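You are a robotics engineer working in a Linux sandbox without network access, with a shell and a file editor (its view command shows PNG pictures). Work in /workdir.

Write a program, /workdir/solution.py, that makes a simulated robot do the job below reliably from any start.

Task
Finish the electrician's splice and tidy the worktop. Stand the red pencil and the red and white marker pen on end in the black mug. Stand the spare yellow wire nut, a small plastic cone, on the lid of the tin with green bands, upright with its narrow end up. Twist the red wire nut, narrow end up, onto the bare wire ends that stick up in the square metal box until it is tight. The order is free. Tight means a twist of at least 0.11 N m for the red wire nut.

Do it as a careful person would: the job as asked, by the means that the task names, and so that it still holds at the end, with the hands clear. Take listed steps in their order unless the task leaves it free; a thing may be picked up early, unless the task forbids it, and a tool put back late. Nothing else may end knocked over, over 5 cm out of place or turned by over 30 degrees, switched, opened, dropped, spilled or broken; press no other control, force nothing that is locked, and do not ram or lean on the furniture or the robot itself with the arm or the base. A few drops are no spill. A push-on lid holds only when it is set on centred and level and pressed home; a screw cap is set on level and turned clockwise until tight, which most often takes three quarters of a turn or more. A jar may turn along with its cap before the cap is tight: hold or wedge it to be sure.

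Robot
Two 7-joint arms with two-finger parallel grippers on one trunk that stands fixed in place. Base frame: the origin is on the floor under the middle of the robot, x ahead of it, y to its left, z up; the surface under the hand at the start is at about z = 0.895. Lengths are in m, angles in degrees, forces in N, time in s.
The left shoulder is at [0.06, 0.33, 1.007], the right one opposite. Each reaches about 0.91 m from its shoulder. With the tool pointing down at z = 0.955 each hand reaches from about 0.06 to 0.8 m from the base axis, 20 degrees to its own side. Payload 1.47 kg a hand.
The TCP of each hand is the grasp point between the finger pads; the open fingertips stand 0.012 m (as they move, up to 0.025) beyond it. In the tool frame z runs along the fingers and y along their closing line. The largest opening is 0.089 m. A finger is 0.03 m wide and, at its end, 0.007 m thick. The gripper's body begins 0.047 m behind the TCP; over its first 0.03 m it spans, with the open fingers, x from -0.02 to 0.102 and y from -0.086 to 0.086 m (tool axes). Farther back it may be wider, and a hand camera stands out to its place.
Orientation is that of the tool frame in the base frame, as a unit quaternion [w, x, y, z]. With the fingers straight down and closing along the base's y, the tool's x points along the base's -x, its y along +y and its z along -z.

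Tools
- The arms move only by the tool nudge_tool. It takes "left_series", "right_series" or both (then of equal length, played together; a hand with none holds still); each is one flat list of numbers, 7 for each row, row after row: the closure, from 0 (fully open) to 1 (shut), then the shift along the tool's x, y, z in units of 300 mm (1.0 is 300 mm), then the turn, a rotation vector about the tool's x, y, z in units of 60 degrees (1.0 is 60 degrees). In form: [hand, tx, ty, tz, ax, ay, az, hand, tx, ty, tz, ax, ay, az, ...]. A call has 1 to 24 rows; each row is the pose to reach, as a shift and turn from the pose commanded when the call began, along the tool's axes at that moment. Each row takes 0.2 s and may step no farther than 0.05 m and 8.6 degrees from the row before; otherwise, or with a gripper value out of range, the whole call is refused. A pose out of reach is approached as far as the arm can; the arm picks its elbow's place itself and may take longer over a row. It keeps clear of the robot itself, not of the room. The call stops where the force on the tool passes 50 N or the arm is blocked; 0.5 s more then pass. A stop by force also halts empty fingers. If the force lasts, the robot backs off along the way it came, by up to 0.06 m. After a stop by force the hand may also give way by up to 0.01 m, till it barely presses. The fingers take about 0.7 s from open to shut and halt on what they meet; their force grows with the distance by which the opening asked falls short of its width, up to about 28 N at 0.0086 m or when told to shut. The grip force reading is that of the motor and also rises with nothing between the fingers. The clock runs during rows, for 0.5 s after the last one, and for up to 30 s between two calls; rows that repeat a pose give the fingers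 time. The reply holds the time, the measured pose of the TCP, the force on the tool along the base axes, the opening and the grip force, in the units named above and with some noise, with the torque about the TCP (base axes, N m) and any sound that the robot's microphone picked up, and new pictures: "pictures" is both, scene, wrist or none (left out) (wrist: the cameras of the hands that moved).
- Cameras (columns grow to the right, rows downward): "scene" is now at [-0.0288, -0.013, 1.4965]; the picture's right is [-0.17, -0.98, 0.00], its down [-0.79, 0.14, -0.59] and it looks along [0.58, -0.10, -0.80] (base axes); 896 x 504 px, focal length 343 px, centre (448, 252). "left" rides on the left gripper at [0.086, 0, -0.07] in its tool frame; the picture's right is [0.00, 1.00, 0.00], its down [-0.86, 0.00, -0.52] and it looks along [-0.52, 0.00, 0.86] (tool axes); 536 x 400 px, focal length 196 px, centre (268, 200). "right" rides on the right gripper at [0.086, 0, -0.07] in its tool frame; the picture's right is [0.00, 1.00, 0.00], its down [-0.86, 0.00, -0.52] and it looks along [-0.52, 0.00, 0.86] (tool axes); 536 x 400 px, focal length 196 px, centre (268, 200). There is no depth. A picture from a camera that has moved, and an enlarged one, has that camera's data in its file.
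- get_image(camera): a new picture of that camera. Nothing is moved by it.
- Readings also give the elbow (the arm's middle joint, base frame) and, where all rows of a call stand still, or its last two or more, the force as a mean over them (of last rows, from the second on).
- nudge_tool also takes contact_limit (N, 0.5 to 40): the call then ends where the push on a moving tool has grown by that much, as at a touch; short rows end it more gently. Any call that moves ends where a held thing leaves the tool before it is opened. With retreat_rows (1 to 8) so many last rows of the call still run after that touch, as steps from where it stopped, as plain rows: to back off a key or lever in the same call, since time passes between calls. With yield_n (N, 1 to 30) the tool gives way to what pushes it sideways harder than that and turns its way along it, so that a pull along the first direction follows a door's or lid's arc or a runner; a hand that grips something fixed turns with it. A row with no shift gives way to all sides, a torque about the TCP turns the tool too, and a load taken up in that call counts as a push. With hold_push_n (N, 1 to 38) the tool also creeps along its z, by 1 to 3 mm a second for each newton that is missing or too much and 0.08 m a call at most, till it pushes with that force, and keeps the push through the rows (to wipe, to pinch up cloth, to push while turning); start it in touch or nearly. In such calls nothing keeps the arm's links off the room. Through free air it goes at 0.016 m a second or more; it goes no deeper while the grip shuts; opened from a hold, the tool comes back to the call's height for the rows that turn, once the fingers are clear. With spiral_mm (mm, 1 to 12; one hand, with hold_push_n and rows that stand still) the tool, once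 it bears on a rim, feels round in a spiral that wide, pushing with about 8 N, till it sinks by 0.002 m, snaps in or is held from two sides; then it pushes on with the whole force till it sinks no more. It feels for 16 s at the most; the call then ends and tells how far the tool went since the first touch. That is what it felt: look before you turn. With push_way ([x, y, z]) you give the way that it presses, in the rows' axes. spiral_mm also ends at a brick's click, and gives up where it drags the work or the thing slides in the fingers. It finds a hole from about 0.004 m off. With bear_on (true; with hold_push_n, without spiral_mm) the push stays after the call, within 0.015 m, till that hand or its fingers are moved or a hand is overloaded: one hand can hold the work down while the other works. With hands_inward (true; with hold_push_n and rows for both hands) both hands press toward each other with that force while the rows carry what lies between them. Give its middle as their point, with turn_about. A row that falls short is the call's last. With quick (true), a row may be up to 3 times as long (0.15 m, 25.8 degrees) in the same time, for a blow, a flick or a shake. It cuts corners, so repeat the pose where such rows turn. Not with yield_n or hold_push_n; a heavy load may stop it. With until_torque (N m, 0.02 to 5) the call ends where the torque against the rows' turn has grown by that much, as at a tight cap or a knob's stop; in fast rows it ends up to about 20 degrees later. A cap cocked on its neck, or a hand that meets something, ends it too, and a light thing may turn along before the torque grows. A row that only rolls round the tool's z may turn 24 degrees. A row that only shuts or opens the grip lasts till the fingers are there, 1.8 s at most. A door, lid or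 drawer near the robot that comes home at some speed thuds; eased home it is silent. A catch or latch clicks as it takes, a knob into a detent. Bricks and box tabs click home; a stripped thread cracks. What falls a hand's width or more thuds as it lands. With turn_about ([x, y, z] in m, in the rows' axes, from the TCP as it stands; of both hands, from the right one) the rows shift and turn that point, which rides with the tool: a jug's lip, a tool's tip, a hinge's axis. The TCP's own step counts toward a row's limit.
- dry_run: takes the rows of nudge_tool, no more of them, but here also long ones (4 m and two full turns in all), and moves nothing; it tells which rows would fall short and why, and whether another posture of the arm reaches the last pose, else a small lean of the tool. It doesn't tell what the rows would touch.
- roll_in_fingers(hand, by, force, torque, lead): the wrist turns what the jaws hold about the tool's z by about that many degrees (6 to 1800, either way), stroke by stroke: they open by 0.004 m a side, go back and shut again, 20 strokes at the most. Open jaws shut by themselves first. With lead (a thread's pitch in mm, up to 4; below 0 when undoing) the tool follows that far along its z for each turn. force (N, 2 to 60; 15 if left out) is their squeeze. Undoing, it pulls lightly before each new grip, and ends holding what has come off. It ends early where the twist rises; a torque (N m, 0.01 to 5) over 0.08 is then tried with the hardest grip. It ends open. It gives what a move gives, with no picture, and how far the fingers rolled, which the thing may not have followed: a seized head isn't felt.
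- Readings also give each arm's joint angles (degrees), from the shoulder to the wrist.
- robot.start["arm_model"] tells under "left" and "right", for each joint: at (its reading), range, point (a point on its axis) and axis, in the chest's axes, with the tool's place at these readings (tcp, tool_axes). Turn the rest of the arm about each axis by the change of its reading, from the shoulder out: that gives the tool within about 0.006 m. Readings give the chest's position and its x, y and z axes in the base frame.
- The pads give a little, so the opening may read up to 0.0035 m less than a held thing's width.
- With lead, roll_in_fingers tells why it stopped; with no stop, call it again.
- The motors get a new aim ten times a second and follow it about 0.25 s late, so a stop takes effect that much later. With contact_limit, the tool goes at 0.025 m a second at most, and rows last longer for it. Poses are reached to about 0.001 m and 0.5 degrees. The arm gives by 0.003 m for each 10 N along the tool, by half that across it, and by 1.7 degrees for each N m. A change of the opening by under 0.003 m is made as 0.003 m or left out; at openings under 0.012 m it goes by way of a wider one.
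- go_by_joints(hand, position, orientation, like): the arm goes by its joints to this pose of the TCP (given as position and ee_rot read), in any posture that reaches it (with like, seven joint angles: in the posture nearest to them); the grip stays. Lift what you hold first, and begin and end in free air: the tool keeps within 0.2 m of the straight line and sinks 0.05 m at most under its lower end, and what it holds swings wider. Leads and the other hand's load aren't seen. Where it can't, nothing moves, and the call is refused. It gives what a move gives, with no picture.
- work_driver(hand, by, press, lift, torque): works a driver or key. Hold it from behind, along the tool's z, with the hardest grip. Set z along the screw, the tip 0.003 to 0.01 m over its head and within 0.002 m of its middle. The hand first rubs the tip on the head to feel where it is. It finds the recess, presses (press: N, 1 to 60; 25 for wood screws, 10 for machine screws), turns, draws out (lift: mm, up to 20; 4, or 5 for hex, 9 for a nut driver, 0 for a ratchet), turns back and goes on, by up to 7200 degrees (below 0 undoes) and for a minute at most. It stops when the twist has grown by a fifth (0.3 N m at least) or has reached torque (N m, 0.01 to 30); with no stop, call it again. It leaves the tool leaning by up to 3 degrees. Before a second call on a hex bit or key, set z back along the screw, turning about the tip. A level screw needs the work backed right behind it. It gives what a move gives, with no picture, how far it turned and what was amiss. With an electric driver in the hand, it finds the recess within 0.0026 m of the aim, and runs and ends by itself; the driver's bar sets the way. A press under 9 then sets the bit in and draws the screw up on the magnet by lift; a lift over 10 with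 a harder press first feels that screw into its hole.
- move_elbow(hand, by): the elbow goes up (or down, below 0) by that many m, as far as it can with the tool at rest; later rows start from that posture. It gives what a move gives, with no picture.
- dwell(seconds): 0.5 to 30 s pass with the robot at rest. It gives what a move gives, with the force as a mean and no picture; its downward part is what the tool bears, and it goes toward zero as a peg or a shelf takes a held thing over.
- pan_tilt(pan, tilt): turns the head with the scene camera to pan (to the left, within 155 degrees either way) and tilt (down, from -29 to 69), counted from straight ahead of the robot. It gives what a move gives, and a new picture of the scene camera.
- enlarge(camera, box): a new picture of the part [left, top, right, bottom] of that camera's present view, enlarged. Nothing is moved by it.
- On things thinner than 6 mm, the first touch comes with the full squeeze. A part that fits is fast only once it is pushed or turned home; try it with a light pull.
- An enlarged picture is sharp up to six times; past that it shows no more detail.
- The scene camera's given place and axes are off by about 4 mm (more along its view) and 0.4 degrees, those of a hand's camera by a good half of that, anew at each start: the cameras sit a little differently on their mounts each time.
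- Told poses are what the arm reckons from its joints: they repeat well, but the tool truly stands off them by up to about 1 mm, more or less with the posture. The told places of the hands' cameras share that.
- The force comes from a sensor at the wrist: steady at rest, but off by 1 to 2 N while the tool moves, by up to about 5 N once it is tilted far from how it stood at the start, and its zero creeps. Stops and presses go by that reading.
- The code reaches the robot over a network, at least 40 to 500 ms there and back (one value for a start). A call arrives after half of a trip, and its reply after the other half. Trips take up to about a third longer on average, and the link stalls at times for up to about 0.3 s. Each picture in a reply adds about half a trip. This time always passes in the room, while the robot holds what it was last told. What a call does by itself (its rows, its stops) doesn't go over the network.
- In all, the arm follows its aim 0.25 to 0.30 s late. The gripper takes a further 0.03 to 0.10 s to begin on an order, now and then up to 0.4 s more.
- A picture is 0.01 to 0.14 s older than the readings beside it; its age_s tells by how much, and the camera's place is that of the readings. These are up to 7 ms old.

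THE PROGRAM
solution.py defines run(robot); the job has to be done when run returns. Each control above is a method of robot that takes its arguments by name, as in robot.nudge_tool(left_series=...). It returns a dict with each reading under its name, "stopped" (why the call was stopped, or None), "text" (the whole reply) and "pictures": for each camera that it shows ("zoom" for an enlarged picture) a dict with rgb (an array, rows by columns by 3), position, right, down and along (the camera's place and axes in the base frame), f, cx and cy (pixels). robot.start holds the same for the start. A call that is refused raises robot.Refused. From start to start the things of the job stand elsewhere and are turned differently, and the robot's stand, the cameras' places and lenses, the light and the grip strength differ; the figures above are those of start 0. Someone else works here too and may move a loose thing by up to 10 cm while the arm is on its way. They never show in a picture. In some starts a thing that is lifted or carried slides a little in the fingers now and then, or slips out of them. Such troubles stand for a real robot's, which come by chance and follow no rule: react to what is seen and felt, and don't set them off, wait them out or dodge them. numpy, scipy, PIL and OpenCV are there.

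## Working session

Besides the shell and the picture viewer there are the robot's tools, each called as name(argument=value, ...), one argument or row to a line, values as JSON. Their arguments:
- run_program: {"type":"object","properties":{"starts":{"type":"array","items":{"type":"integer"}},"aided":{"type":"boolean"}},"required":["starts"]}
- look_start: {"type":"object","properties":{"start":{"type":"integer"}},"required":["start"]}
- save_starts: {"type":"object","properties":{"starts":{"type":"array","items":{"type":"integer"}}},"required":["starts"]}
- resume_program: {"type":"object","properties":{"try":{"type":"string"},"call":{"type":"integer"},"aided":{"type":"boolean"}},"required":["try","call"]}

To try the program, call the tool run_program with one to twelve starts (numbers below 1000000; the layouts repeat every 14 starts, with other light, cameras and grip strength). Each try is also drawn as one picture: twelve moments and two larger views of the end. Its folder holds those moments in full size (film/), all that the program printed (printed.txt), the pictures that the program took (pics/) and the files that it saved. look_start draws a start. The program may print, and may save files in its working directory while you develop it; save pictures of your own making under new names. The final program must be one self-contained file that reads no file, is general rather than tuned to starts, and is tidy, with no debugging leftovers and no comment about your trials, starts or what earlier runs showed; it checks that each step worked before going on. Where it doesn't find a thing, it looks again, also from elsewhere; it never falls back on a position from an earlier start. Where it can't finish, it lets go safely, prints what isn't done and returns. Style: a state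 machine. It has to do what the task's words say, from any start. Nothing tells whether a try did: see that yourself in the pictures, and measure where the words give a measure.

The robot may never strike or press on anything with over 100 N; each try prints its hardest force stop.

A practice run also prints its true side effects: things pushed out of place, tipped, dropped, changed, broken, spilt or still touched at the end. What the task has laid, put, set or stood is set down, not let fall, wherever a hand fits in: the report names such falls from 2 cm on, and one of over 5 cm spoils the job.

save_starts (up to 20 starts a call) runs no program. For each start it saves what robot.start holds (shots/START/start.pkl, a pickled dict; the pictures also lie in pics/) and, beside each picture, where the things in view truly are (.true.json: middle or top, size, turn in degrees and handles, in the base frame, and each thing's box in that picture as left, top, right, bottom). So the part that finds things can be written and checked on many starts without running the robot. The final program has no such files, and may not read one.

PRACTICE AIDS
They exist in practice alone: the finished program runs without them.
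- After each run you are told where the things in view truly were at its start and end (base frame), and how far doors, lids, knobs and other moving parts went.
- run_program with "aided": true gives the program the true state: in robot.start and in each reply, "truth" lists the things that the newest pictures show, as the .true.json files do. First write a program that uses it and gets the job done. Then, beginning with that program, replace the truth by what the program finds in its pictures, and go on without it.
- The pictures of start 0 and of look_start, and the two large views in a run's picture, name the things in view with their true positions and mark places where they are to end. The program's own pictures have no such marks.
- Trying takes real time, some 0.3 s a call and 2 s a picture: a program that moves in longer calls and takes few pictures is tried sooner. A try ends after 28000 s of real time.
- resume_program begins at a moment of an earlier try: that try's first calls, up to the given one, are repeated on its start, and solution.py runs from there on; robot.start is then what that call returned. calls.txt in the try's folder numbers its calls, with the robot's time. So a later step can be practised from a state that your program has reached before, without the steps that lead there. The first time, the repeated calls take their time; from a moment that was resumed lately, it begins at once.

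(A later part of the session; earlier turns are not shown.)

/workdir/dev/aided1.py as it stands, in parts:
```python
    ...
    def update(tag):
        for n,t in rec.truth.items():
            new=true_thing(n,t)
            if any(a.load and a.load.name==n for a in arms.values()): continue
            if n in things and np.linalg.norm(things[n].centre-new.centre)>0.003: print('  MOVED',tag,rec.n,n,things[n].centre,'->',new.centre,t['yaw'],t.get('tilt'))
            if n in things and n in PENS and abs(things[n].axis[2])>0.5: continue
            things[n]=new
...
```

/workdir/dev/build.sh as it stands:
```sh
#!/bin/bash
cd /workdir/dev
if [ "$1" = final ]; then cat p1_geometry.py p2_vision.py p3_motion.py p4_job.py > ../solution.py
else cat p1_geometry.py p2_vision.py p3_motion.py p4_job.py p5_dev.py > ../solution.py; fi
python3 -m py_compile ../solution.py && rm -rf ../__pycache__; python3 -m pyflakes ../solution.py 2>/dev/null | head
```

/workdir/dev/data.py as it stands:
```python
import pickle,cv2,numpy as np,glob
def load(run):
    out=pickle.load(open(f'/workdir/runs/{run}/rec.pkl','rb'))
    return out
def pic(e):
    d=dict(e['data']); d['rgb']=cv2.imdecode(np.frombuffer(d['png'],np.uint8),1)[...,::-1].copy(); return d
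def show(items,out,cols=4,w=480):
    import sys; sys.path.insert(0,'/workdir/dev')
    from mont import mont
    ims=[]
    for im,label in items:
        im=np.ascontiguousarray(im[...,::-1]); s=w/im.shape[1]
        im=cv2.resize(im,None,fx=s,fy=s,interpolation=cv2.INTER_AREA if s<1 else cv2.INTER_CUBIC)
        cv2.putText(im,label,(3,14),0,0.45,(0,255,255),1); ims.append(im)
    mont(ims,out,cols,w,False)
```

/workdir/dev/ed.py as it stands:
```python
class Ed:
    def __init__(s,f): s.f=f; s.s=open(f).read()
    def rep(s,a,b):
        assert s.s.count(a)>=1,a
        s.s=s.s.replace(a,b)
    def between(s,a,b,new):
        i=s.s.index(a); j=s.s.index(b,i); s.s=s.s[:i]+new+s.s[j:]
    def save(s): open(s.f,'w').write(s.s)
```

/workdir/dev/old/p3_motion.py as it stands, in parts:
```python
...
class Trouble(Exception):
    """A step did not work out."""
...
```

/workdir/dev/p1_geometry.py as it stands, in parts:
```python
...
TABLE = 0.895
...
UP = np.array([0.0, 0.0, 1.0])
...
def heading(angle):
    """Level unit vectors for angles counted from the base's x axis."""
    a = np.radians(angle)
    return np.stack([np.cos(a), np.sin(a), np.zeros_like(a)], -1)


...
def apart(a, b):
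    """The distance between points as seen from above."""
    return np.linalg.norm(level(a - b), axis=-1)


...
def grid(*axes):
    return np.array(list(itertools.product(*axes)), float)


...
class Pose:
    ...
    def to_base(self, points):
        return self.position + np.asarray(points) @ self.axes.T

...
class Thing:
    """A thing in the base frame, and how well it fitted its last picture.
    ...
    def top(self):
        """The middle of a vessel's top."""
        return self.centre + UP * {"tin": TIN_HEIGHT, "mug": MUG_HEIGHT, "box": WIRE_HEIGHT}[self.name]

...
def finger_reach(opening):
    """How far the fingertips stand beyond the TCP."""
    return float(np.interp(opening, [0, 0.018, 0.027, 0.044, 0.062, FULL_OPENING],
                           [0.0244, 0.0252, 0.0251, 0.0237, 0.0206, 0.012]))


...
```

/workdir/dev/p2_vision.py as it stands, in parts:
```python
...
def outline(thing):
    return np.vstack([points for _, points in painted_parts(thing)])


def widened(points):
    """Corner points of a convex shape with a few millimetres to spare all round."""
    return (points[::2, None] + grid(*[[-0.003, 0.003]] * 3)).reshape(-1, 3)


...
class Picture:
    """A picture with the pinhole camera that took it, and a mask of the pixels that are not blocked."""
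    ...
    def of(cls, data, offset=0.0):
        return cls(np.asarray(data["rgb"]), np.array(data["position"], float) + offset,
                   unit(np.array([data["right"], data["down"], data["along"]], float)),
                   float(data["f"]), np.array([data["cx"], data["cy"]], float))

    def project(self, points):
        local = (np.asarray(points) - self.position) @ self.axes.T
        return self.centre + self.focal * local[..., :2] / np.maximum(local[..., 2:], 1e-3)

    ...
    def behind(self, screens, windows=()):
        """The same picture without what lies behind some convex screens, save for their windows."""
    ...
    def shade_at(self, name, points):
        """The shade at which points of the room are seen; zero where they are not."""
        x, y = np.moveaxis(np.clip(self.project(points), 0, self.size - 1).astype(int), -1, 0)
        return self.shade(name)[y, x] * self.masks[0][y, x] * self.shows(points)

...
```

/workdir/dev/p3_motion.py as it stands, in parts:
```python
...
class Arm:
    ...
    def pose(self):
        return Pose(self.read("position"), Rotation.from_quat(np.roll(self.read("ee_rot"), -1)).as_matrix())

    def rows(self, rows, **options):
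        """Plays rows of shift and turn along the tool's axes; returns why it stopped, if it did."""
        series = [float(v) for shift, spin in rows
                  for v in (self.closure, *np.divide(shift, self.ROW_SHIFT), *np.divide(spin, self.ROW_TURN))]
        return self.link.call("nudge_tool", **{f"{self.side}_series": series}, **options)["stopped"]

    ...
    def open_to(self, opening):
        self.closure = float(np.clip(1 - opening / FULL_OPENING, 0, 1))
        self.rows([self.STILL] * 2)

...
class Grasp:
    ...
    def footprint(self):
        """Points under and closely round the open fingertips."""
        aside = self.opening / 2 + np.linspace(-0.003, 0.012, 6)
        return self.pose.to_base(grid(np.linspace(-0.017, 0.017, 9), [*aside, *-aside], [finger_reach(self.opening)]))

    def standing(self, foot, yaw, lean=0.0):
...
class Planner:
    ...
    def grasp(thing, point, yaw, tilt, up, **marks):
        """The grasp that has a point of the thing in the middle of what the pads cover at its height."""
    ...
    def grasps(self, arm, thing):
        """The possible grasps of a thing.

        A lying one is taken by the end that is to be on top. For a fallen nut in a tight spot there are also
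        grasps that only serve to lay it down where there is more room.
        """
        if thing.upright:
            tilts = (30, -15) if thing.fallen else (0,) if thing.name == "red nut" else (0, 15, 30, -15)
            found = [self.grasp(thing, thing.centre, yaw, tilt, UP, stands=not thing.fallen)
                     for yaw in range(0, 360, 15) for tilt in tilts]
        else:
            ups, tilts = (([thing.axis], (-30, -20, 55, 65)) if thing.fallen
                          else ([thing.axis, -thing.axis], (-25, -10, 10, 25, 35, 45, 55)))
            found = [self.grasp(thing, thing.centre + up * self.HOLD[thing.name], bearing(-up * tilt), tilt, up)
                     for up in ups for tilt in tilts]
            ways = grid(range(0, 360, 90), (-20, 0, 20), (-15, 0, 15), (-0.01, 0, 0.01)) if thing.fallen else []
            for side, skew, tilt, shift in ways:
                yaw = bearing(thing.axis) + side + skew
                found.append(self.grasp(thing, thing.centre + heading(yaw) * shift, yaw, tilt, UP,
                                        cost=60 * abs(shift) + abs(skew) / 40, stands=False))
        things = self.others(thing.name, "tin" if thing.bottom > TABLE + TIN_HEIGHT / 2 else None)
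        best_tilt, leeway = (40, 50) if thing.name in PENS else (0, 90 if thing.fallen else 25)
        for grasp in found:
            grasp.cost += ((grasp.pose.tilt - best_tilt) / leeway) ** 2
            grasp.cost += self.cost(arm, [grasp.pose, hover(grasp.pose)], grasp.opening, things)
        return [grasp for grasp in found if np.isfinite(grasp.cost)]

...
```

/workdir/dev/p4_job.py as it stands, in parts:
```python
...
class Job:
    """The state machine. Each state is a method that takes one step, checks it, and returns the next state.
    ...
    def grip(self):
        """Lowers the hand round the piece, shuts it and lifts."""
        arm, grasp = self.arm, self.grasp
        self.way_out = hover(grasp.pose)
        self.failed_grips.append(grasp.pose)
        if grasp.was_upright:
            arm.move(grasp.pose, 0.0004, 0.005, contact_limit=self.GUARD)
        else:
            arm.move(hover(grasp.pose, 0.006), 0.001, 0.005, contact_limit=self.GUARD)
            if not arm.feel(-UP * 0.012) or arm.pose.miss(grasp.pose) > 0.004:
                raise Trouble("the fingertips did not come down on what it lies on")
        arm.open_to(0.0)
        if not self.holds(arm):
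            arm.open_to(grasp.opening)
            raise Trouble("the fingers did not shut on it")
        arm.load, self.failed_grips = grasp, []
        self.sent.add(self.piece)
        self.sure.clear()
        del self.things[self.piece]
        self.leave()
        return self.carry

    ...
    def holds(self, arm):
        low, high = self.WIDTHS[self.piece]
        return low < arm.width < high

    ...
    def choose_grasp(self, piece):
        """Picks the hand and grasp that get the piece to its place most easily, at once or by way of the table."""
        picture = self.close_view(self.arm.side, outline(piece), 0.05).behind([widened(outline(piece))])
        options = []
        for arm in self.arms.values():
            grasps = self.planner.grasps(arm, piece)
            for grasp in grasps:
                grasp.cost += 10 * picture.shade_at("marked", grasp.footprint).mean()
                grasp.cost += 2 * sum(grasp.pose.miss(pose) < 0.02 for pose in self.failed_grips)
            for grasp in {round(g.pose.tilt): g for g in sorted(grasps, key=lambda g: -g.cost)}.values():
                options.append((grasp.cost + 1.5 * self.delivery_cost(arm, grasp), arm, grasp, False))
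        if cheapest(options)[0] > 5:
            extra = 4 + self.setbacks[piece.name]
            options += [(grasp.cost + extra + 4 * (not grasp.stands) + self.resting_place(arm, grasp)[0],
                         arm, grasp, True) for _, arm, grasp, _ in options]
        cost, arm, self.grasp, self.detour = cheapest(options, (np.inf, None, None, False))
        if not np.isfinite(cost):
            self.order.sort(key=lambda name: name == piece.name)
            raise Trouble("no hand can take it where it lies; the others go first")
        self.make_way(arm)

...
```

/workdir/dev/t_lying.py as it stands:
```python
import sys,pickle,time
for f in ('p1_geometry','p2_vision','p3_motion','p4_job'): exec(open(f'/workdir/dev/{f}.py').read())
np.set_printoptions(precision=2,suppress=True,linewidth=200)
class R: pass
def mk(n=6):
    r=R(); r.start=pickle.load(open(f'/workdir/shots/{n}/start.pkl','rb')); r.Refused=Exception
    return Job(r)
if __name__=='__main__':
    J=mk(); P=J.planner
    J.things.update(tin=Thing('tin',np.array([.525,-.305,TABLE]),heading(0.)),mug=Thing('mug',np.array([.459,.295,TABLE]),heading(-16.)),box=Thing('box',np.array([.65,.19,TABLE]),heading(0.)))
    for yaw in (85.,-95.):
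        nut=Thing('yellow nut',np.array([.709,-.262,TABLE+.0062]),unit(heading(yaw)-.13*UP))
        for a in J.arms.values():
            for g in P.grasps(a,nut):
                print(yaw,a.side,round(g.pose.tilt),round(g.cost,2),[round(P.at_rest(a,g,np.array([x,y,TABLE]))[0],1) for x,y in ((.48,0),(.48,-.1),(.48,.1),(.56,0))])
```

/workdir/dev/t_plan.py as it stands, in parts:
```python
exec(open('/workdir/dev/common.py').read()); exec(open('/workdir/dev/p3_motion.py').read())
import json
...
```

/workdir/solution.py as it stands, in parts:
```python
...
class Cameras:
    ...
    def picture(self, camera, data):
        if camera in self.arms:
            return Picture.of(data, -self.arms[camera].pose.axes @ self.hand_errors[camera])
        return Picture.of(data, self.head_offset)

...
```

```bash
cd /workdir/dev && python3 - <<'EOF'
from ed import Ed
e=Ed('p3_motion.py')
e.rep('''        """Points under and closely round the open fingertips."""
        aside = self.opening / 2 + np.linspace(-0.003, 0.012, 6)
        return self.pose.to_base(grid(np.linspace(-0.017, 0.017, 9), [*aside, *-aside], [finger_reach(self.opening)]))
''','''        """Points that the finger ends pass as they come down and shut, and closely round them."""
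        aside = np.linspace(self.held.radius, self.opening / 2 + 0.012, 8)
        depths = finger_reach(self.opening) - np.array([0.0, 0.015])
        return self.pose.to_base(grid(np.linspace(-0.017, 0.017, 9), [*aside, *-aside], depths))
''')
e.rep('''        A lying one is taken by the end that is to be on top. For a fallen nut in a tight spot there are also
        grasps that only serve to lay it down where there is more room.
''','''        A lying one is taken by the end that is to be on top. For a fallen nut in a tight spot there are also
        grasps with the edge of the pads, and some that only serve to lay it down where there is more room.
''')
e.rep('''            found = [self.grasp(thing, thing.centre, yaw, tilt, UP, stands=not thing.fallen)
                     for yaw in range(0, 360, 15) for tilt in tilts]
''','''            found = [self.grasp(thing, thing.centre + heading(yaw) * shift, yaw, tilt, UP,
                                cost=60 * abs(shift), stands=not thing.fallen)
                     for yaw, tilt, shift in grid(range(0, 360, 15), tilts, (-0.01, 0, 0.01) if thing.fallen else [0])]
''')
e.save()
e=Ed('p4_job.py')
e.rep('''        if not self.holds(arm):
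            arm.open_to(grasp.opening)
            raise Trouble("the fingers did not shut on it")
        arm.load,''','''        if not self.holds(arm) or arm.width > grasp.opening - 0.012:
            arm.open_to(grasp.opening)
            raise Trouble("the fingers did not shut on it")
        arm.load,''')
e.save()
EOF
cat > t_sweep.py <<'EOF'
from t_lying import *
from data import load,pic
from PIL import Image
J=mk(13); R_=load('029_start1013')
e=[e for e in R_ if e['tag'].endswith('choose_grasp')][0]; print(e['n'],e['src'])
J.things.update({k:Thing(k,*v) for k,v in e['things'].items()}); nut=J.things['yellow nut']
P=Picture.of(pic(e)).behind([widened(outline(nut))]); a=J.arms['right']
knob=np.array([.752,-.231,0])
G=J.planner.grasps(a,nut); rows=[]
for g in G:
    m=P.shade_at('marked',g.footprint).mean()
    pad=g.pose.to_base(grid(np.linspace(-.015,.015,9),[s*y for s in(1,-1) for y in np.linspace(.007,.026,6)],.025-np.linspace(0,.03,7)))
    pad=pad[(pad[:,2]>TABLE+.012)&(pad[:,2]<TABLE+.03)]
    rows.append((g.cost+10*m,g.cost,m,g.pose.yaw,g.pose.tilt,g.held.centre[0]*1000,(apart(pad,knob).min()-.016)*1000,g))
rows.sort(key=lambda r:r[0])
for r in rows[:14]: print(np.array(r[:-1]))
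im=P.rgb.copy(); im=(im*(0.5+0.5*P.masks[0][...,None])).astype(np.uint8)
for p in P.project(rows[0][-1].footprint): cv2.circle(im,tuple(p.astype(int)),1,(0,255,255),-1)
Image.fromarray(im).save('../v/v.png')
EOF
python3 t_sweep.py
```

```text
59 right
[  0.54   0.18   0.04 135.   -15.     0.    -5.1 ]
[  0.57   0.34   0.02 150.   -15.    -0.    -2.25]
[  0.72   0.13   0.06 -30.    30.    -7.    -6.85]
[  0.76   0.7    0.01 120.   -15.    -9.66   2.16]
[  0.77   0.77   0.   135.   -15.    -9.66   4.9 ]
[  0.78   0.73   0.   -30.    30.     1.66   1.37]
[  0.83   0.74   0.01 -45.    30.     1.66  -1.04]
[  0.84   0.14   0.07 -45.    30.    -7.   -11.04]
[  0.88   0.79   0.01 -15.    30.     1.66  -1.04]
[  0.94   0.94   0.   150.   -15.    -9.66   6.93]
[  0.94   0.1    0.08 120.   -15.    -0.    -7.82]
[  0.98   0.16   0.08 -15.    30.    -7.   -11.04]
[  1.02   0.66   0.04 165.   -15.     0.    -5.1 ]
[  1.09   0.76   0.03 -60.    30.     1.66  -3.77]
```

View /workdir/v/v.png

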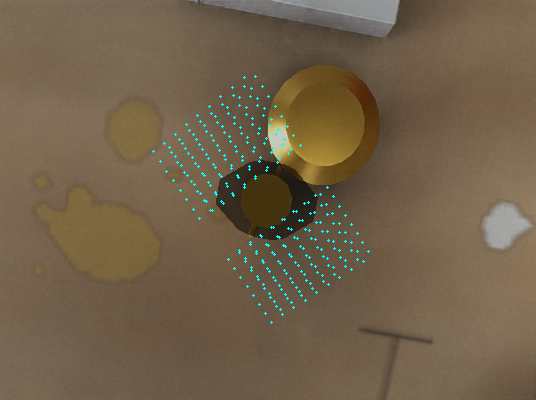

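```bash
cd /workdir/dev && python3 - <<'EOF'
from ed import Ed
e=Ed('p4_job.py')
e.rep('''                grasp.cost += 10 * picture.shade_at("marked", grasp.footprint).mean()
''','''                clutter = picture.shade_at("marked", grasp.footprint).mean()
                grasp.cost += np.interp(clutter, [0, 0.03, 1], [0, 1, 10])
''')
e.save()
EOF
sed -i 's/g.cost+10\*m/g.cost+np.interp(m,[0,.03,1],[0,1,10])/' t_sweep.py && python3 t_sweep.py | head -6
cat > resume_tail.py <<'EOF'

_run=run
def run(robot):
    class R:
        def __init__(s):
            s.start=dict(robot.start); s.start['pictures']={}
            for c in ('left','right','scene'): s.start['pictures'][c]=robot.get_image(camera=c)['pictures'][c]
        def __getattr__(s,n): return getattr(robot,n)
    _i=Job.__init__
    def init(self,r):
        _i(self,r); self.order=['yellow nut']
    Job.__init__=init
    _run(R())
EOF
./build.sh && cat resume_tail.py >> ../solution.py
```

```text
59 right
[  0.77   0.77   0.   135.   -15.    -9.66   4.9 ]
[  0.88   0.73   0.   -30.    30.     1.66   1.37]
[  0.91   0.7    0.01 120.   -15.    -9.66   2.16]
[  0.94   0.94   0.   150.   -15.    -9.66   6.93]
[  1.03   0.74   0.01 -45.    30.     1.66  -1.04]
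```

resume_program(
  try="023_start1013",
  call=109,
)

```text
start 1013: the program ran to its end; ended at 271 s after 95 calls; force stops 0; side effects: none; picture: runs/031_start1013/film.png
truly, at the start (base frame, m): pencil middle [0.459, 0.044, 0.899], turned -93.0 degrees; mug2 top [0.713, 0.334, 0.902], turned -149.0 degrees; marker pen middle [0.61, 0.477, 0.904], turned 41.0 degrees; yellow wire nut middle [0.594, -0.07, 0.908], turned -179.0 degrees; enamel tin middle [0.619, -0.34, 0.955], turned 60.0 degrees; junction box middle [0.516, 0.253, 0.925], turned 177.0 degrees; red wire nut middle [0.57, 0.15, 0.908], turned -180.0 degrees
truly, at the end (base frame, m): pencil middle [0.459, 0.044, 0.899], turned -93.0 degrees; mug2 top [0.713, 0.334, 0.902], turned -149.0 degrees; marker pen middle [0.61, 0.477, 0.904], turned 41.0 degrees; yellow wire nut middle [0.621, -0.34, 1.028], turned 1.0 degrees; enamel tin middle [0.619, -0.34, 0.955], turned 60.0 degrees; junction box middle [0.518, 0.253, 0.925], turned 179.0 degrees
truly, parts that move: peninsula end upper drawer slides from 0 (shut) to 434 (open) mm: 0 at the start, 0 to 0 on the way, 0 at the end; driver battery release tab slides from 0 (shut) to 2 (open) mm: -0 at the start, -0 to -0 on the way, -0 at the end; impact driver direction slider slides from 0 (shut) to 8 (open) mm: 0 at the start, 0 to 0 on the way, 0 at the end; impact driver trigger slides from 0 (shut) to 8 (open) mm: -0 at the start, -0 to -0 on the way, -0 at the end; cordless drill direction slider slides from 0 (shut) to 8 (open) mm: 0 at the start, 0 to 0 on the way, 0 at the end; drill battery release tab slides from 0 (shut) to 2 (open) mm: -0 at the start, -0 to -0 on the way, -0 at the end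; peninsula middle first door turns from 0 (shut) to 100 (open) degrees: 0 at the start, 0 to 0 on the way, 0 at the end; cordless drill trigger slides from 0 (shut) to 8 (open) mm: -0 at the start, -0 to -0 on the way, -0 at the end
Not done: the red wire nut is not tight on the wire ends.
Not done: the marker pen does not stand in the mug.
Not done: the pencil does not stand in the mug.
```

```bash
cd /workdir/dev && cp old/final_b.py ../solution.py; grep -v -E 'fit |find |carried|look_down <tin' ../runs/031_start1013/log.txt | cut -c1-150 | head -40; python3 - <<'EOF'
from data import *
R=load('031_start1013'); Z=[e for e in R if e['tag'].startswith(('check','set_on_tin'))]
show([(pic(e)['rgb'],f"{e['n']} {e['tag'][:28]}") for e in Z[-6:]],'../v/v.png',3,400)
EOF
sed -n 42,50p ../runs/023_start1015/calls.txt; ls ../runs | tail -10; cat ../runs/028_start1015/solution.py ../runs/028_start1015/printed.txt 2>/dev/null | cut -c1-400 | head -30
```

```text
[0 t162.6] STATE survey red nut left q [-51 -18  -4  92  -1 105 -66]
[9 t164.0]   things <tin [ 0.626 -0.343  0.895] ax [1. 0. 0.] s0.96 > <mug [0.718 0.334 0.895] ax [0.86 0.51 0.  ] s0.72 > <box [0.522 0.254 0.895] ax
[9 t164.0] STATE locate yellow nut left q [-51 -18  -4  92  -1 105 -66]
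[14 t172.9]    look_at_place None
[21 t183.5]    look_down <yellow nut [ 0.724 -0.216  0.908] ax [0. 0. 1.] s0.77 >
[24 t185.5]    look_down <yellow nut [ 0.728 -0.217  0.908] ax [ 0.  0. -1.] s0.79 >
[25 t185.5]   grasp (right, <pose [ 0.716 -0.21   0.929] yaw -30 tilt 30>, 0.8883, True)
[25 t185.5] STATE approach yellow nut right q [ 8 14  2 85  0 66  0]
[28 t190.7]    see_again <yellow nut [ 0.728 -0.217  0.908] ax [ 0.  0. -1.] s0.82 >
[29 t190.7] STATE grip yellow nut right q [ 17  24  -2  92 -29  46  63]
[35 t199.4] STATE carry yellow nut right q [ 17  24  -2  92 -29  46  62]
[35 t199.4] STATE set_down yellow nut right q [ 17  24  -2  92 -29  46  62]
[40 t207.8]   stopped nudge_tool stopped in row 5 (right hand): the force on the tool changed by as much as was asked;
[40 t207.8]    feel True foot [0.5209 0.0048 0.9015] <pose [ 0.538 -0.005  0.932] yaw -30 tilt -25>
[42 t210.3] STATE survey yellow nut right q [23 34  3 71 19 90 54]
[53 t216.6]   things <tin [ 0.618 -0.342  0.895] ax [1. 0. 0.] s0.93 > <mug [0.709 0.334 0.895] ax [0.88 0.48 0.  ] s0.73 > <box [0.514 0.255 0.895] a
[53 t216.6] STATE locate yellow nut right q [-51 -18  -4  92  -1 105 -65]
[57 t225.6]    look_at_place None
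[61 t230.6]    look_down <yellow nut [ 0.525 -0.009  0.902] ax [-0.86  0.51  0.  ] s0.95 >
[62 t230.6]   grasp (right, <pose [ 0.516 -0.004  0.923] yaw 149 tilt -20>, 0.0985, False)
[62 t230.6] STATE approach yellow nut right q [ 38  -6  -2 109   0  62   0]
[65 t236.0]    see_again <yellow nut [ 0.526 -0.01   0.902] ax [-0.86  0.51  0.  ] s0.93 >
[66 t236.0] STATE grip yellow nut right q [ 39  13   4 103 -23  60 -96]
[68 t240.4]   stopped nudge_tool stopped in row 5 (right hand): the force on the tool changed by as much as was asked;
[68 t240.4]    feel True foot None <pose [ 0.517 -0.005  0.923] yaw 149 tilt -20>
[70 t243.3] STATE carry yellow nut right q [ 38  13   5 104 -24  59 -95]
[70 t243.3] STATE set_on_tin yellow nut right q [ 38  13   5 104 -24  59 -95]
[77 t252.2]    confirm_place True
[79 t257.1]   stopped nudge_tool stopped in row 9 (right hand): the force on the tool changed by as much as was asked;
[79 t257.1]    feel True foot [ 0.6212 -0.3391  1.0147] <pose [ 0.621 -0.319  1.038] yaw -90 tilt 70>
[81 t257.1]    confirm_place True
[83 t260.1] STATE check yellow nut right q [ 23  31   4  77 -64 107 117]
[90 t267.3]    look_at_place <yellow nut [ 0.621 -0.338  1.028] ax [0. 0. 1.] s0.60 >
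[90 t267.3] STATE finish yellow nut right q [  0  -8  -1 111   0  62   0]
[92 t271.3] STATE report yellow nut right q [-51 -18  -4  93  -1 105 -65]
42 60.7 s enlarge
43 62.7 s nudge_tool
44 63.9 s nudge_tool
45 65.1 s nudge_tool
46 66.3 s nudge_tool
47 69.4 s nudge_tool
48 73.6 s nudge_tool
49 75.4 s nudge_tool
50 79.0 s nudge_tool
023_start1022
023_start1023
024_start1015
025_start1015
026_start1015
027_start1015
028_start1015
029_start1013
030_start1013
031_start1013
def run(robot):
    s = robot.start
    print(s.get("stopped"), s.get("t"), {k: s.get(k) for k in ("left_position", "left_contact_force", "left_torque", "left_width")})
stopped in row 12 (left hand): the force on the tool passed its limit at 50 N (the readings are from after the stop); the commanded pose is now the measured one 69.4 {'left_position': [0.5093, 0.1949, 0.9929], 'left_contact_force': [-0.3, -0.6, -2.6], 'left_torque': [0.12, -0.13, -0.01], 'left_width': 0.0154}
```

View /workdir/v/v.png

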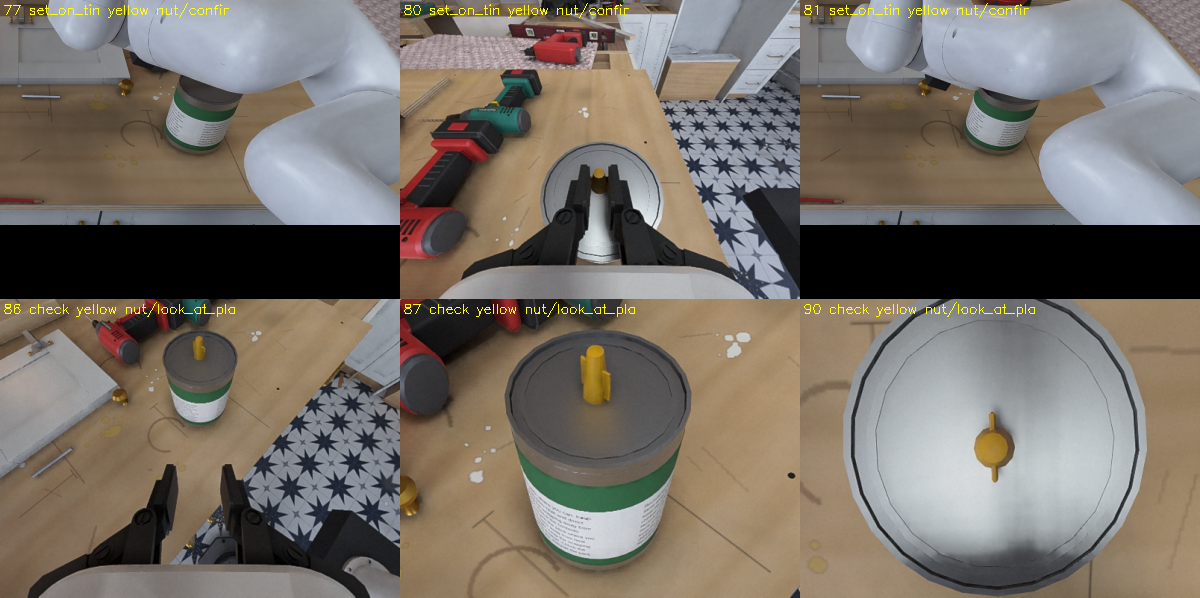

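```bash
cd /workdir/dev && cat > ../solution.py <<'EOF'
def run(robot):
    print(robot.start['left_position'],robot.start['left_ee_rot'],robot.start['left_contact_force'],robot.start['left_torque'])
    def go(mm,n):
        r=robot.nudge_tool(left_series=[v for i in range(1,n+1) for v in (1,0,0,mm/300*i/n,0,0,0)],contact_limit=3.0)
        print(r['left_position'],r['left_contact_force'],r['left_torque'],r['left_width'],(r['stopped'] or '')[26:80]); return r['stopped']
    go(12,12)
    for _ in range(12):
        if go(1,2): break
EOF
```

```text
(no output)
```

resume_program(
  try="023_start1015",
  call=46,
)

```text
start 1015: the program ran to its end; ended at 78 s after 8 calls; force stops 0; side effects: wire nut is still touched; picture: runs/032_start1015/film.png
truly, at the start (base frame, m): pencil middle [0.516, -0.097, 0.899], turned -28.0 degrees; mug2 top [0.658, 0.488, 0.902], turned -100.0 degrees; marker pen middle [0.545, 0.335, 0.904], turned -2.0 degrees; yellow wire nut middle [0.466, -0.386, 0.908], turned -100.0 degrees; enamel tin middle [0.624, -0.236, 0.955], turned 59.0 degrees; junction box middle [0.509, 0.195, 0.925], turned -87.0 degrees; red wire nut middle [0.57, 0.05, 0.908], turned -180.0 degrees
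truly, at the end (base frame, m): pencil middle [0.516, -0.097, 0.899], turned -28.0 degrees; mug2 top [0.658, 0.488, 0.902], turned -100.0 degrees; marker pen middle [0.545, 0.335, 0.904], turned -2.0 degrees; yellow wire nut middle [0.466, -0.386, 0.908], turned -100.0 degrees; enamel tin middle [0.624, -0.236, 0.955], turned 59.0 degrees; junction box middle [0.511, 0.193, 0.926], turned -88.0 degrees; red wire nut middle [0.511, 0.194, 0.977], turned -69.0 degrees; spare mug middle [0.655, 0.47, 0.942], turned -100.0 degrees; peninsula end upper drawer middle [0.675, 0.4, 0.764], slid to 0.0 (shut 0.0, open 0.434); flat battery middle [0.81, 0.37, 0.918], turned -160.0 degrees; drawer front middle [0.85, 0.13, 0.904], turned -90.0 degrees; long driver bit middle [0.735, -0.15, 0.898], turned -92.0 degrees; bit block middle [0.809, 0.52, 0.913], turned 180.0 degrees
truly, parts that move: peninsula end upper drawer slides from 0 (shut) to 434 (open) mm: 0 at the start, 0 to 0 on the way, 0 at the end
[0.5107, 0.1945, 1.013] [-0.001, 0.801, 0.598, 0.0] [0.0, -0.2, 0.1] [0.02, 0.02, 0.0]
[0.5111, 0.1948, 1.0013] [-0.2, -0.2, 0.3] [0.03, -0.02, 0.0] 0.0157 
[0.5111, 0.1947, 1.0003] [-0.4, 0.3, 0.3] [-0.04, -0.05, 0.0] 0.0157 
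[0.5112, 0.1948, 0.9992] [0.1, 0.7, 0.1] [-0.1, 0.01, 0.0] 0.0157 
[0.511, 0.1948, 0.9982] [-0.2, 0.4, 0.0] [-0.05, -0.02, 0.0] 0.0157 
[0.5112, 0.1949, 0.997] [-0.2, 0.4, -0.1] [-0.05, -0.03, 0.0] 0.0157 
[0.511, 0.195, 0.9961] [0.0, 0.4, 0.0] [-0.05, 0.0, 0.0] 0.0157 
[0.511, 0.1948, 0.9951] [-0.2, 0.1, -0.2] [-0.01, -0.02, 0.0] 0.0157 
[0.5114, 0.1949, 0.9925] [0.1, 0.1, -2.8] [0.13, 0.1, 0.01] 0.0154 d): the force on the tool changed by as much as was as
```

```bash
cd /workdir/dev && cat > probe.sh <<'EOS'
cat > ../solution.py <<EOF
def run(robot):
    dx,dy,z0,step=$1,$2,$3,$4
    robot.nudge_tool(left_series=[1,dx/300,dy/300,z0/300,0,0,0]*2)
    r=robot.nudge_tool(left_series=[v for i in range(1,25) for v in (1,0,0,step/300*i,0,0,0)],contact_limit=3.0)
    print(dx,dy,z0,step,r['left_position'],r['left_contact_force'],r['left_torque'],(r['stopped'] or '')[:90])
EOF
EOS
bash probe.sh 0 0 4 1.0
```

```text
(no output)
```

resume_program(
  try="023_start1015",
  call=46,
)

```text
start 1015: the program ran to its end; ended at 72 s after 2 calls; force stops 1, the hardest at 50 N; side effects: wire nut is still touched; picture: runs/033_start1015/film.png
truly, at the start (base frame, m): pencil middle [0.516, -0.097, 0.899], turned -28.0 degrees; mug2 top [0.658, 0.488, 0.902], turned -100.0 degrees; marker pen middle [0.545, 0.335, 0.904], turned -2.0 degrees; yellow wire nut middle [0.466, -0.386, 0.908], turned -100.0 degrees; enamel tin middle [0.624, -0.236, 0.955], turned 59.0 degrees; junction box middle [0.509, 0.195, 0.925], turned -87.0 degrees; red wire nut middle [0.57, 0.05, 0.908], turned -180.0 degrees
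truly, at the end (base frame, m): pencil middle [0.516, -0.097, 0.899], turned -28.0 degrees; mug2 top [0.658, 0.488, 0.902], turned -100.0 degrees; marker pen middle [0.545, 0.335, 0.904], turned -2.0 degrees; yellow wire nut middle [0.466, -0.386, 0.908], turned -100.0 degrees; enamel tin middle [0.624, -0.236, 0.955], turned 59.0 degrees; junction box middle [0.509, 0.195, 0.926], turned -88.0 degrees; red wire nut middle [0.51, 0.195, 0.976], turned -72.0 degrees; spare mug middle [0.655, 0.47, 0.942], turned -100.0 degrees; peninsula end upper drawer middle [0.675, 0.4, 0.764], slid to 0.0 (shut 0.0, open 0.434); flat battery middle [0.81, 0.37, 0.918], turned -160.0 degrees; drawer front middle [0.85, 0.13, 0.904], turned -90.0 degrees; long driver bit middle [0.735, -0.15, 0.898], turned -92.0 degrees; bit block middle [0.809, 0.52, 0.913], turned 180.0 degrees
truly, parts that move: peninsula end upper drawer slides from 0 (shut) to 434 (open) mm: 0 at the start, 0 to 0 on the way, 0 at the end
0 0 4 1.0 [0.5097, 0.1955, 0.9928] [-0.4, -0.6, -3.6] [0.03, -0.08, -0.02] stopped in row 16 (left hand): the force on the tool passed its limit at 50 N (the reading
```

```bash
cd /workdir/dev && bash probe.sh 0 0 4 2.0
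```

```text
(no output)
```

resume_program(
  try="023_start1015",
  call=46,
)

```text
start 1015: the program ran to its end; ended at 70 s after 2 calls; force stops 0; side effects: wire nut is still touched; picture: runs/034_start1015/film.png
truly, at the start (base frame, m): pencil middle [0.516, -0.097, 0.899], turned -28.0 degrees; mug2 top [0.658, 0.488, 0.902], turned -100.0 degrees; marker pen middle [0.545, 0.335, 0.904], turned -2.0 degrees; yellow wire nut middle [0.466, -0.386, 0.908], turned -100.0 degrees; enamel tin middle [0.624, -0.236, 0.955], turned 59.0 degrees; junction box middle [0.509, 0.195, 0.925], turned -87.0 degrees; red wire nut middle [0.57, 0.05, 0.908], turned -180.0 degrees
truly, at the end (base frame, m): pencil middle [0.516, -0.097, 0.899], turned -28.0 degrees; mug2 top [0.658, 0.488, 0.902], turned -100.0 degrees; marker pen middle [0.545, 0.335, 0.904], turned -2.0 degrees; yellow wire nut middle [0.466, -0.386, 0.908], turned -100.0 degrees; enamel tin middle [0.624, -0.236, 0.955], turned 59.0 degrees; junction box middle [0.511, 0.195, 0.925], turned -88.0 degrees; red wire nut middle [0.511, 0.195, 0.976], turned -65.0 degrees; spare mug middle [0.655, 0.47, 0.942], turned -100.0 degrees; peninsula end upper drawer middle [0.675, 0.4, 0.764], slid to 0.0 (shut 0.0, open 0.434); flat battery middle [0.81, 0.37, 0.918], turned -160.0 degrees; drawer front middle [0.85, 0.13, 0.904], turned -90.0 degrees; long driver bit middle [0.735, -0.15, 0.898], turned -92.0 degrees; bit block middle [0.809, 0.52, 0.913], turned 180.0 degrees
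truly, parts that move: peninsula end upper drawer slides from 0 (shut) to 434 (open) mm: 0 at the start, 0 to 0 on the way, 0 at the end
0 0 4 2.0 [0.5106, 0.1946, 0.9927] [0.4, -0.2, 0.3] [0.03, 0.0, 0.02] stopped in row 11 (left hand): the force on the tool changed by as much as was asked; the
```

```bash
cd /workdir/dev && bash probe.sh 1.5 0 4 1.0
```

```text
(no output)
```

resume_program(
  try="023_start1015",
  call=46,
)

```text
start 1015: the program ran to its end; ended at 72 s after 2 calls; force stops 0; side effects: wire nut is still touched; picture: runs/035_start1015/film.png
truly, at the start (base frame, m): pencil middle [0.516, -0.097, 0.899], turned -28.0 degrees; mug2 top [0.658, 0.488, 0.902], turned -100.0 degrees; marker pen middle [0.545, 0.335, 0.904], turned -2.0 degrees; yellow wire nut middle [0.466, -0.386, 0.908], turned -100.0 degrees; enamel tin middle [0.624, -0.236, 0.955], turned 59.0 degrees; junction box middle [0.509, 0.195, 0.925], turned -87.0 degrees; red wire nut middle [0.57, 0.05, 0.908], turned -180.0 degrees
truly, at the end (base frame, m): pencil middle [0.516, -0.097, 0.899], turned -28.0 degrees; mug2 top [0.658, 0.488, 0.902], turned -100.0 degrees; marker pen middle [0.545, 0.335, 0.904], turned -2.0 degrees; yellow wire nut middle [0.466, -0.386, 0.908], turned -100.0 degrees; enamel tin middle [0.624, -0.236, 0.955], turned 59.0 degrees; junction box middle [0.511, 0.196, 0.925], turned -87.0 degrees; red wire nut middle [0.511, 0.196, 0.976], turned -63.0 degrees; spare mug middle [0.655, 0.47, 0.942], turned -100.0 degrees; peninsula end upper drawer middle [0.675, 0.4, 0.764], slid to 0.0 (shut 0.0, open 0.434); flat battery middle [0.81, 0.37, 0.918], turned -160.0 degrees; drawer front middle [0.85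, 0.13, 0.904], turned -90.0 degrees; long driver bit middle [0.735, -0.15, 0.898], turned -92.0 degrees; bit block middle [0.809, 0.52, 0.913], turned 180.0 degrees
truly, parts that move: peninsula end upper drawer slides from 0 (shut) to 434 (open) mm: 0 at the start, 0 to 0 on the way, 0 at the end
1.5 0 4 1.0 [0.5109, 0.1968, 0.9925] [0.1, 0.4, 0.2] [-0.04, 0.01, -0.02] stopped in row 17 (left hand): the force on the tool changed by as much as was asked; the
```

```bash
cd /workdir/dev && bash probe.sh -1.5 0 4 1.0
```

```text
(no output)
```

resume_program(
  try="023_start1015",
  call=46,
)

```text
start 1015: the program ran to its end; ended at 72 s after 2 calls; force stops 0; side effects: wire nut is still touched; picture: runs/036_start1015/film.png
truly, at the start (base frame, m): pencil middle [0.516, -0.097, 0.899], turned -28.0 degrees; mug2 top [0.658, 0.488, 0.902], turned -100.0 degrees; marker pen middle [0.545, 0.335, 0.904], turned -2.0 degrees; yellow wire nut middle [0.466, -0.386, 0.908], turned -100.0 degrees; enamel tin middle [0.624, -0.236, 0.955], turned 59.0 degrees; junction box middle [0.509, 0.195, 0.925], turned -87.0 degrees; red wire nut middle [0.57, 0.05, 0.908], turned -180.0 degrees
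truly, at the end (base frame, m): pencil middle [0.516, -0.097, 0.899], turned -28.0 degrees; mug2 top [0.658, 0.488, 0.902], turned -100.0 degrees; marker pen middle [0.545, 0.335, 0.904], turned -2.0 degrees; yellow wire nut middle [0.466, -0.386, 0.908], turned -100.0 degrees; enamel tin middle [0.624, -0.236, 0.955], turned 59.0 degrees; junction box middle [0.51, 0.193, 0.925], turned -88.0 degrees; red wire nut middle [0.51, 0.193, 0.976], turned -61.0 degrees; spare mug middle [0.655, 0.47, 0.942], turned -100.0 degrees; peninsula end upper drawer middle [0.675, 0.4, 0.764], slid to 0.0 (shut 0.0, open 0.434); flat battery middle [0.81, 0.37, 0.918], turned -160.0 degrees; drawer front middle [0.85, 0.13, 0.904], turned -90.0 degrees; long driver bit middle [0.735, -0.15, 0.898], turned -92.0 degrees; bit block middle [0.809, 0.52, 0.913], turned 180.0 degrees
truly, parts that move: peninsula end upper drawer slides from 0 (shut) to 434 (open) mm: 0 at the start, 0 to 0 on the way, 0 at the end
-1.5 0 4 1.0 [0.5098, 0.1938, 0.9925] [-0.8, 0.8, -2.4] [-0.03, 0.1, 0.02] stopped in row 17 (left hand): the force on the tool changed by as much as was asked; the
```

```bash
cd /workdir/dev && ./build.sh final && cp ../solution.py old/final_c.py && md5sum ../solution.py && awk 'length>120{print FILENAME": "FNR}' ../solution.py; diff old/final_b.py ../solution.py
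```

```text
f5346bf6a3543ccdedb8bea4aa8580a8  ../solution.py
572a573,578
> def tips_of(points):
>     """The two ends of a patch's long axis, each with the way in which it points."""
>     middle, line = points.mean(0), np.linalg.eigh(np.cov(points.T))[1][:, 2]
>     return [(middle + axis * ((points - middle) @ axis).max(), axis) for axis in (line, -line)]
> 
> 
597,600c603,608
<         for points in blobs(picture, SURROUND[name][0], floor + 0.01, 4e-5, 9e-4):
<             middle = points.mean(0)
<             guesses += [Thing(name, at_height(middle, floor + NUT_HEIGHT / 2), axis) for axis in (UP, -UP)]
<             guesses += [Thing(name, at_height(middle, floor + NUT_BASE), axis) for axis in RING]
---
>         for points in blobs(picture, SURROUND[name][0], floor + 0.01, 4e-5, 2e-3):
>             (first, axis), (second, _) = tips_of(points)
>             joined = NUT_HEIGHT * 1.5 < apart(first, second) < 0.09  # it may touch something else of its colour
>             for middle in [points.mean(0), *([first - axis * 0.01, second + axis * 0.01] if joined else [])]:
>                 guesses += [Thing(name, at_height(middle, floor + NUT_HEIGHT / 2), way) for way in (UP, -UP)]
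>                 guesses += [Thing(name, at_height(middle, floor + NUT_BASE), way) for way in RING]
603,606c611
<             middle = points.mean(0)
<             line = np.linalg.eigh(np.cov(points.T))[1][:, 2]
<             guesses += [Thing(name, middle + axis * (((points - middle) @ axis).max() - 0.0675), axis)
<                         for axis in (line, -line)]
---
>             guesses += [Thing(name, tip - axis * 0.0675, axis) for tip, axis in tips_of(points)]
631a637,638
>     if name in NUTS:  # either end may be the narrow one
>         found += best_fits(picture, [replace(t, axis=-t.axis) for t in found[:1]])
907,909c914,917
<         """Points under and closely round the open fingertips."""
<         aside = self.opening / 2 + np.linspace(-0.003, 0.012, 6)
<         return self.pose.to_base(grid(np.linspace(-0.017, 0.017, 9), [*aside, *-aside], [finger_reach(self.opening)]))
---
>         """Points that the finger ends pass as they come down and shut, and closely round them."""
>         aside = np.linspace(self.held.radius, self.opening / 2 + 0.012, 8)
>         depths = finger_reach(self.opening) - np.array([0.0, 0.015])
>         return self.pose.to_base(grid(np.linspace(-0.017, 0.017, 9), [*aside, *-aside], depths))
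1069c1077
<         grasps that only serve to lay it down where there is more room.
---
>         grasps with the edge of the pads, and some that only serve to lay it down where there is more room.
1073,1074c1081,1083
<             found = [self.grasp(thing, thing.centre, yaw, tilt, UP, stands=not thing.fallen)
<                      for yaw in range(0, 360, 15) for tilt in tilts]
---
>             found = [self.grasp(thing, thing.centre + heading(yaw) * shift, yaw, tilt, UP,
>                                 cost=60 * abs(shift), stands=not thing.fallen)
>                      for yaw, tilt, shift in grid(range(0, 360, 15), tilts, (-0.01, 0, 0.01) if thing.fallen else [0])]
1274c1283
<         if not self.holds(arm):
---
>         if not self.holds(arm) or arm.width > grasp.opening - 0.012:
1545c1554,1555
<                 grasp.cost += 10 * picture.shade_at("marked", grasp.footprint).mean()
---
>                 clutter = picture.shade_at("marked", grasp.footprint).mean()
>                 grasp.cost += np.interp(clutter, [0, 0.03, 1], [0, 1, 10])
```

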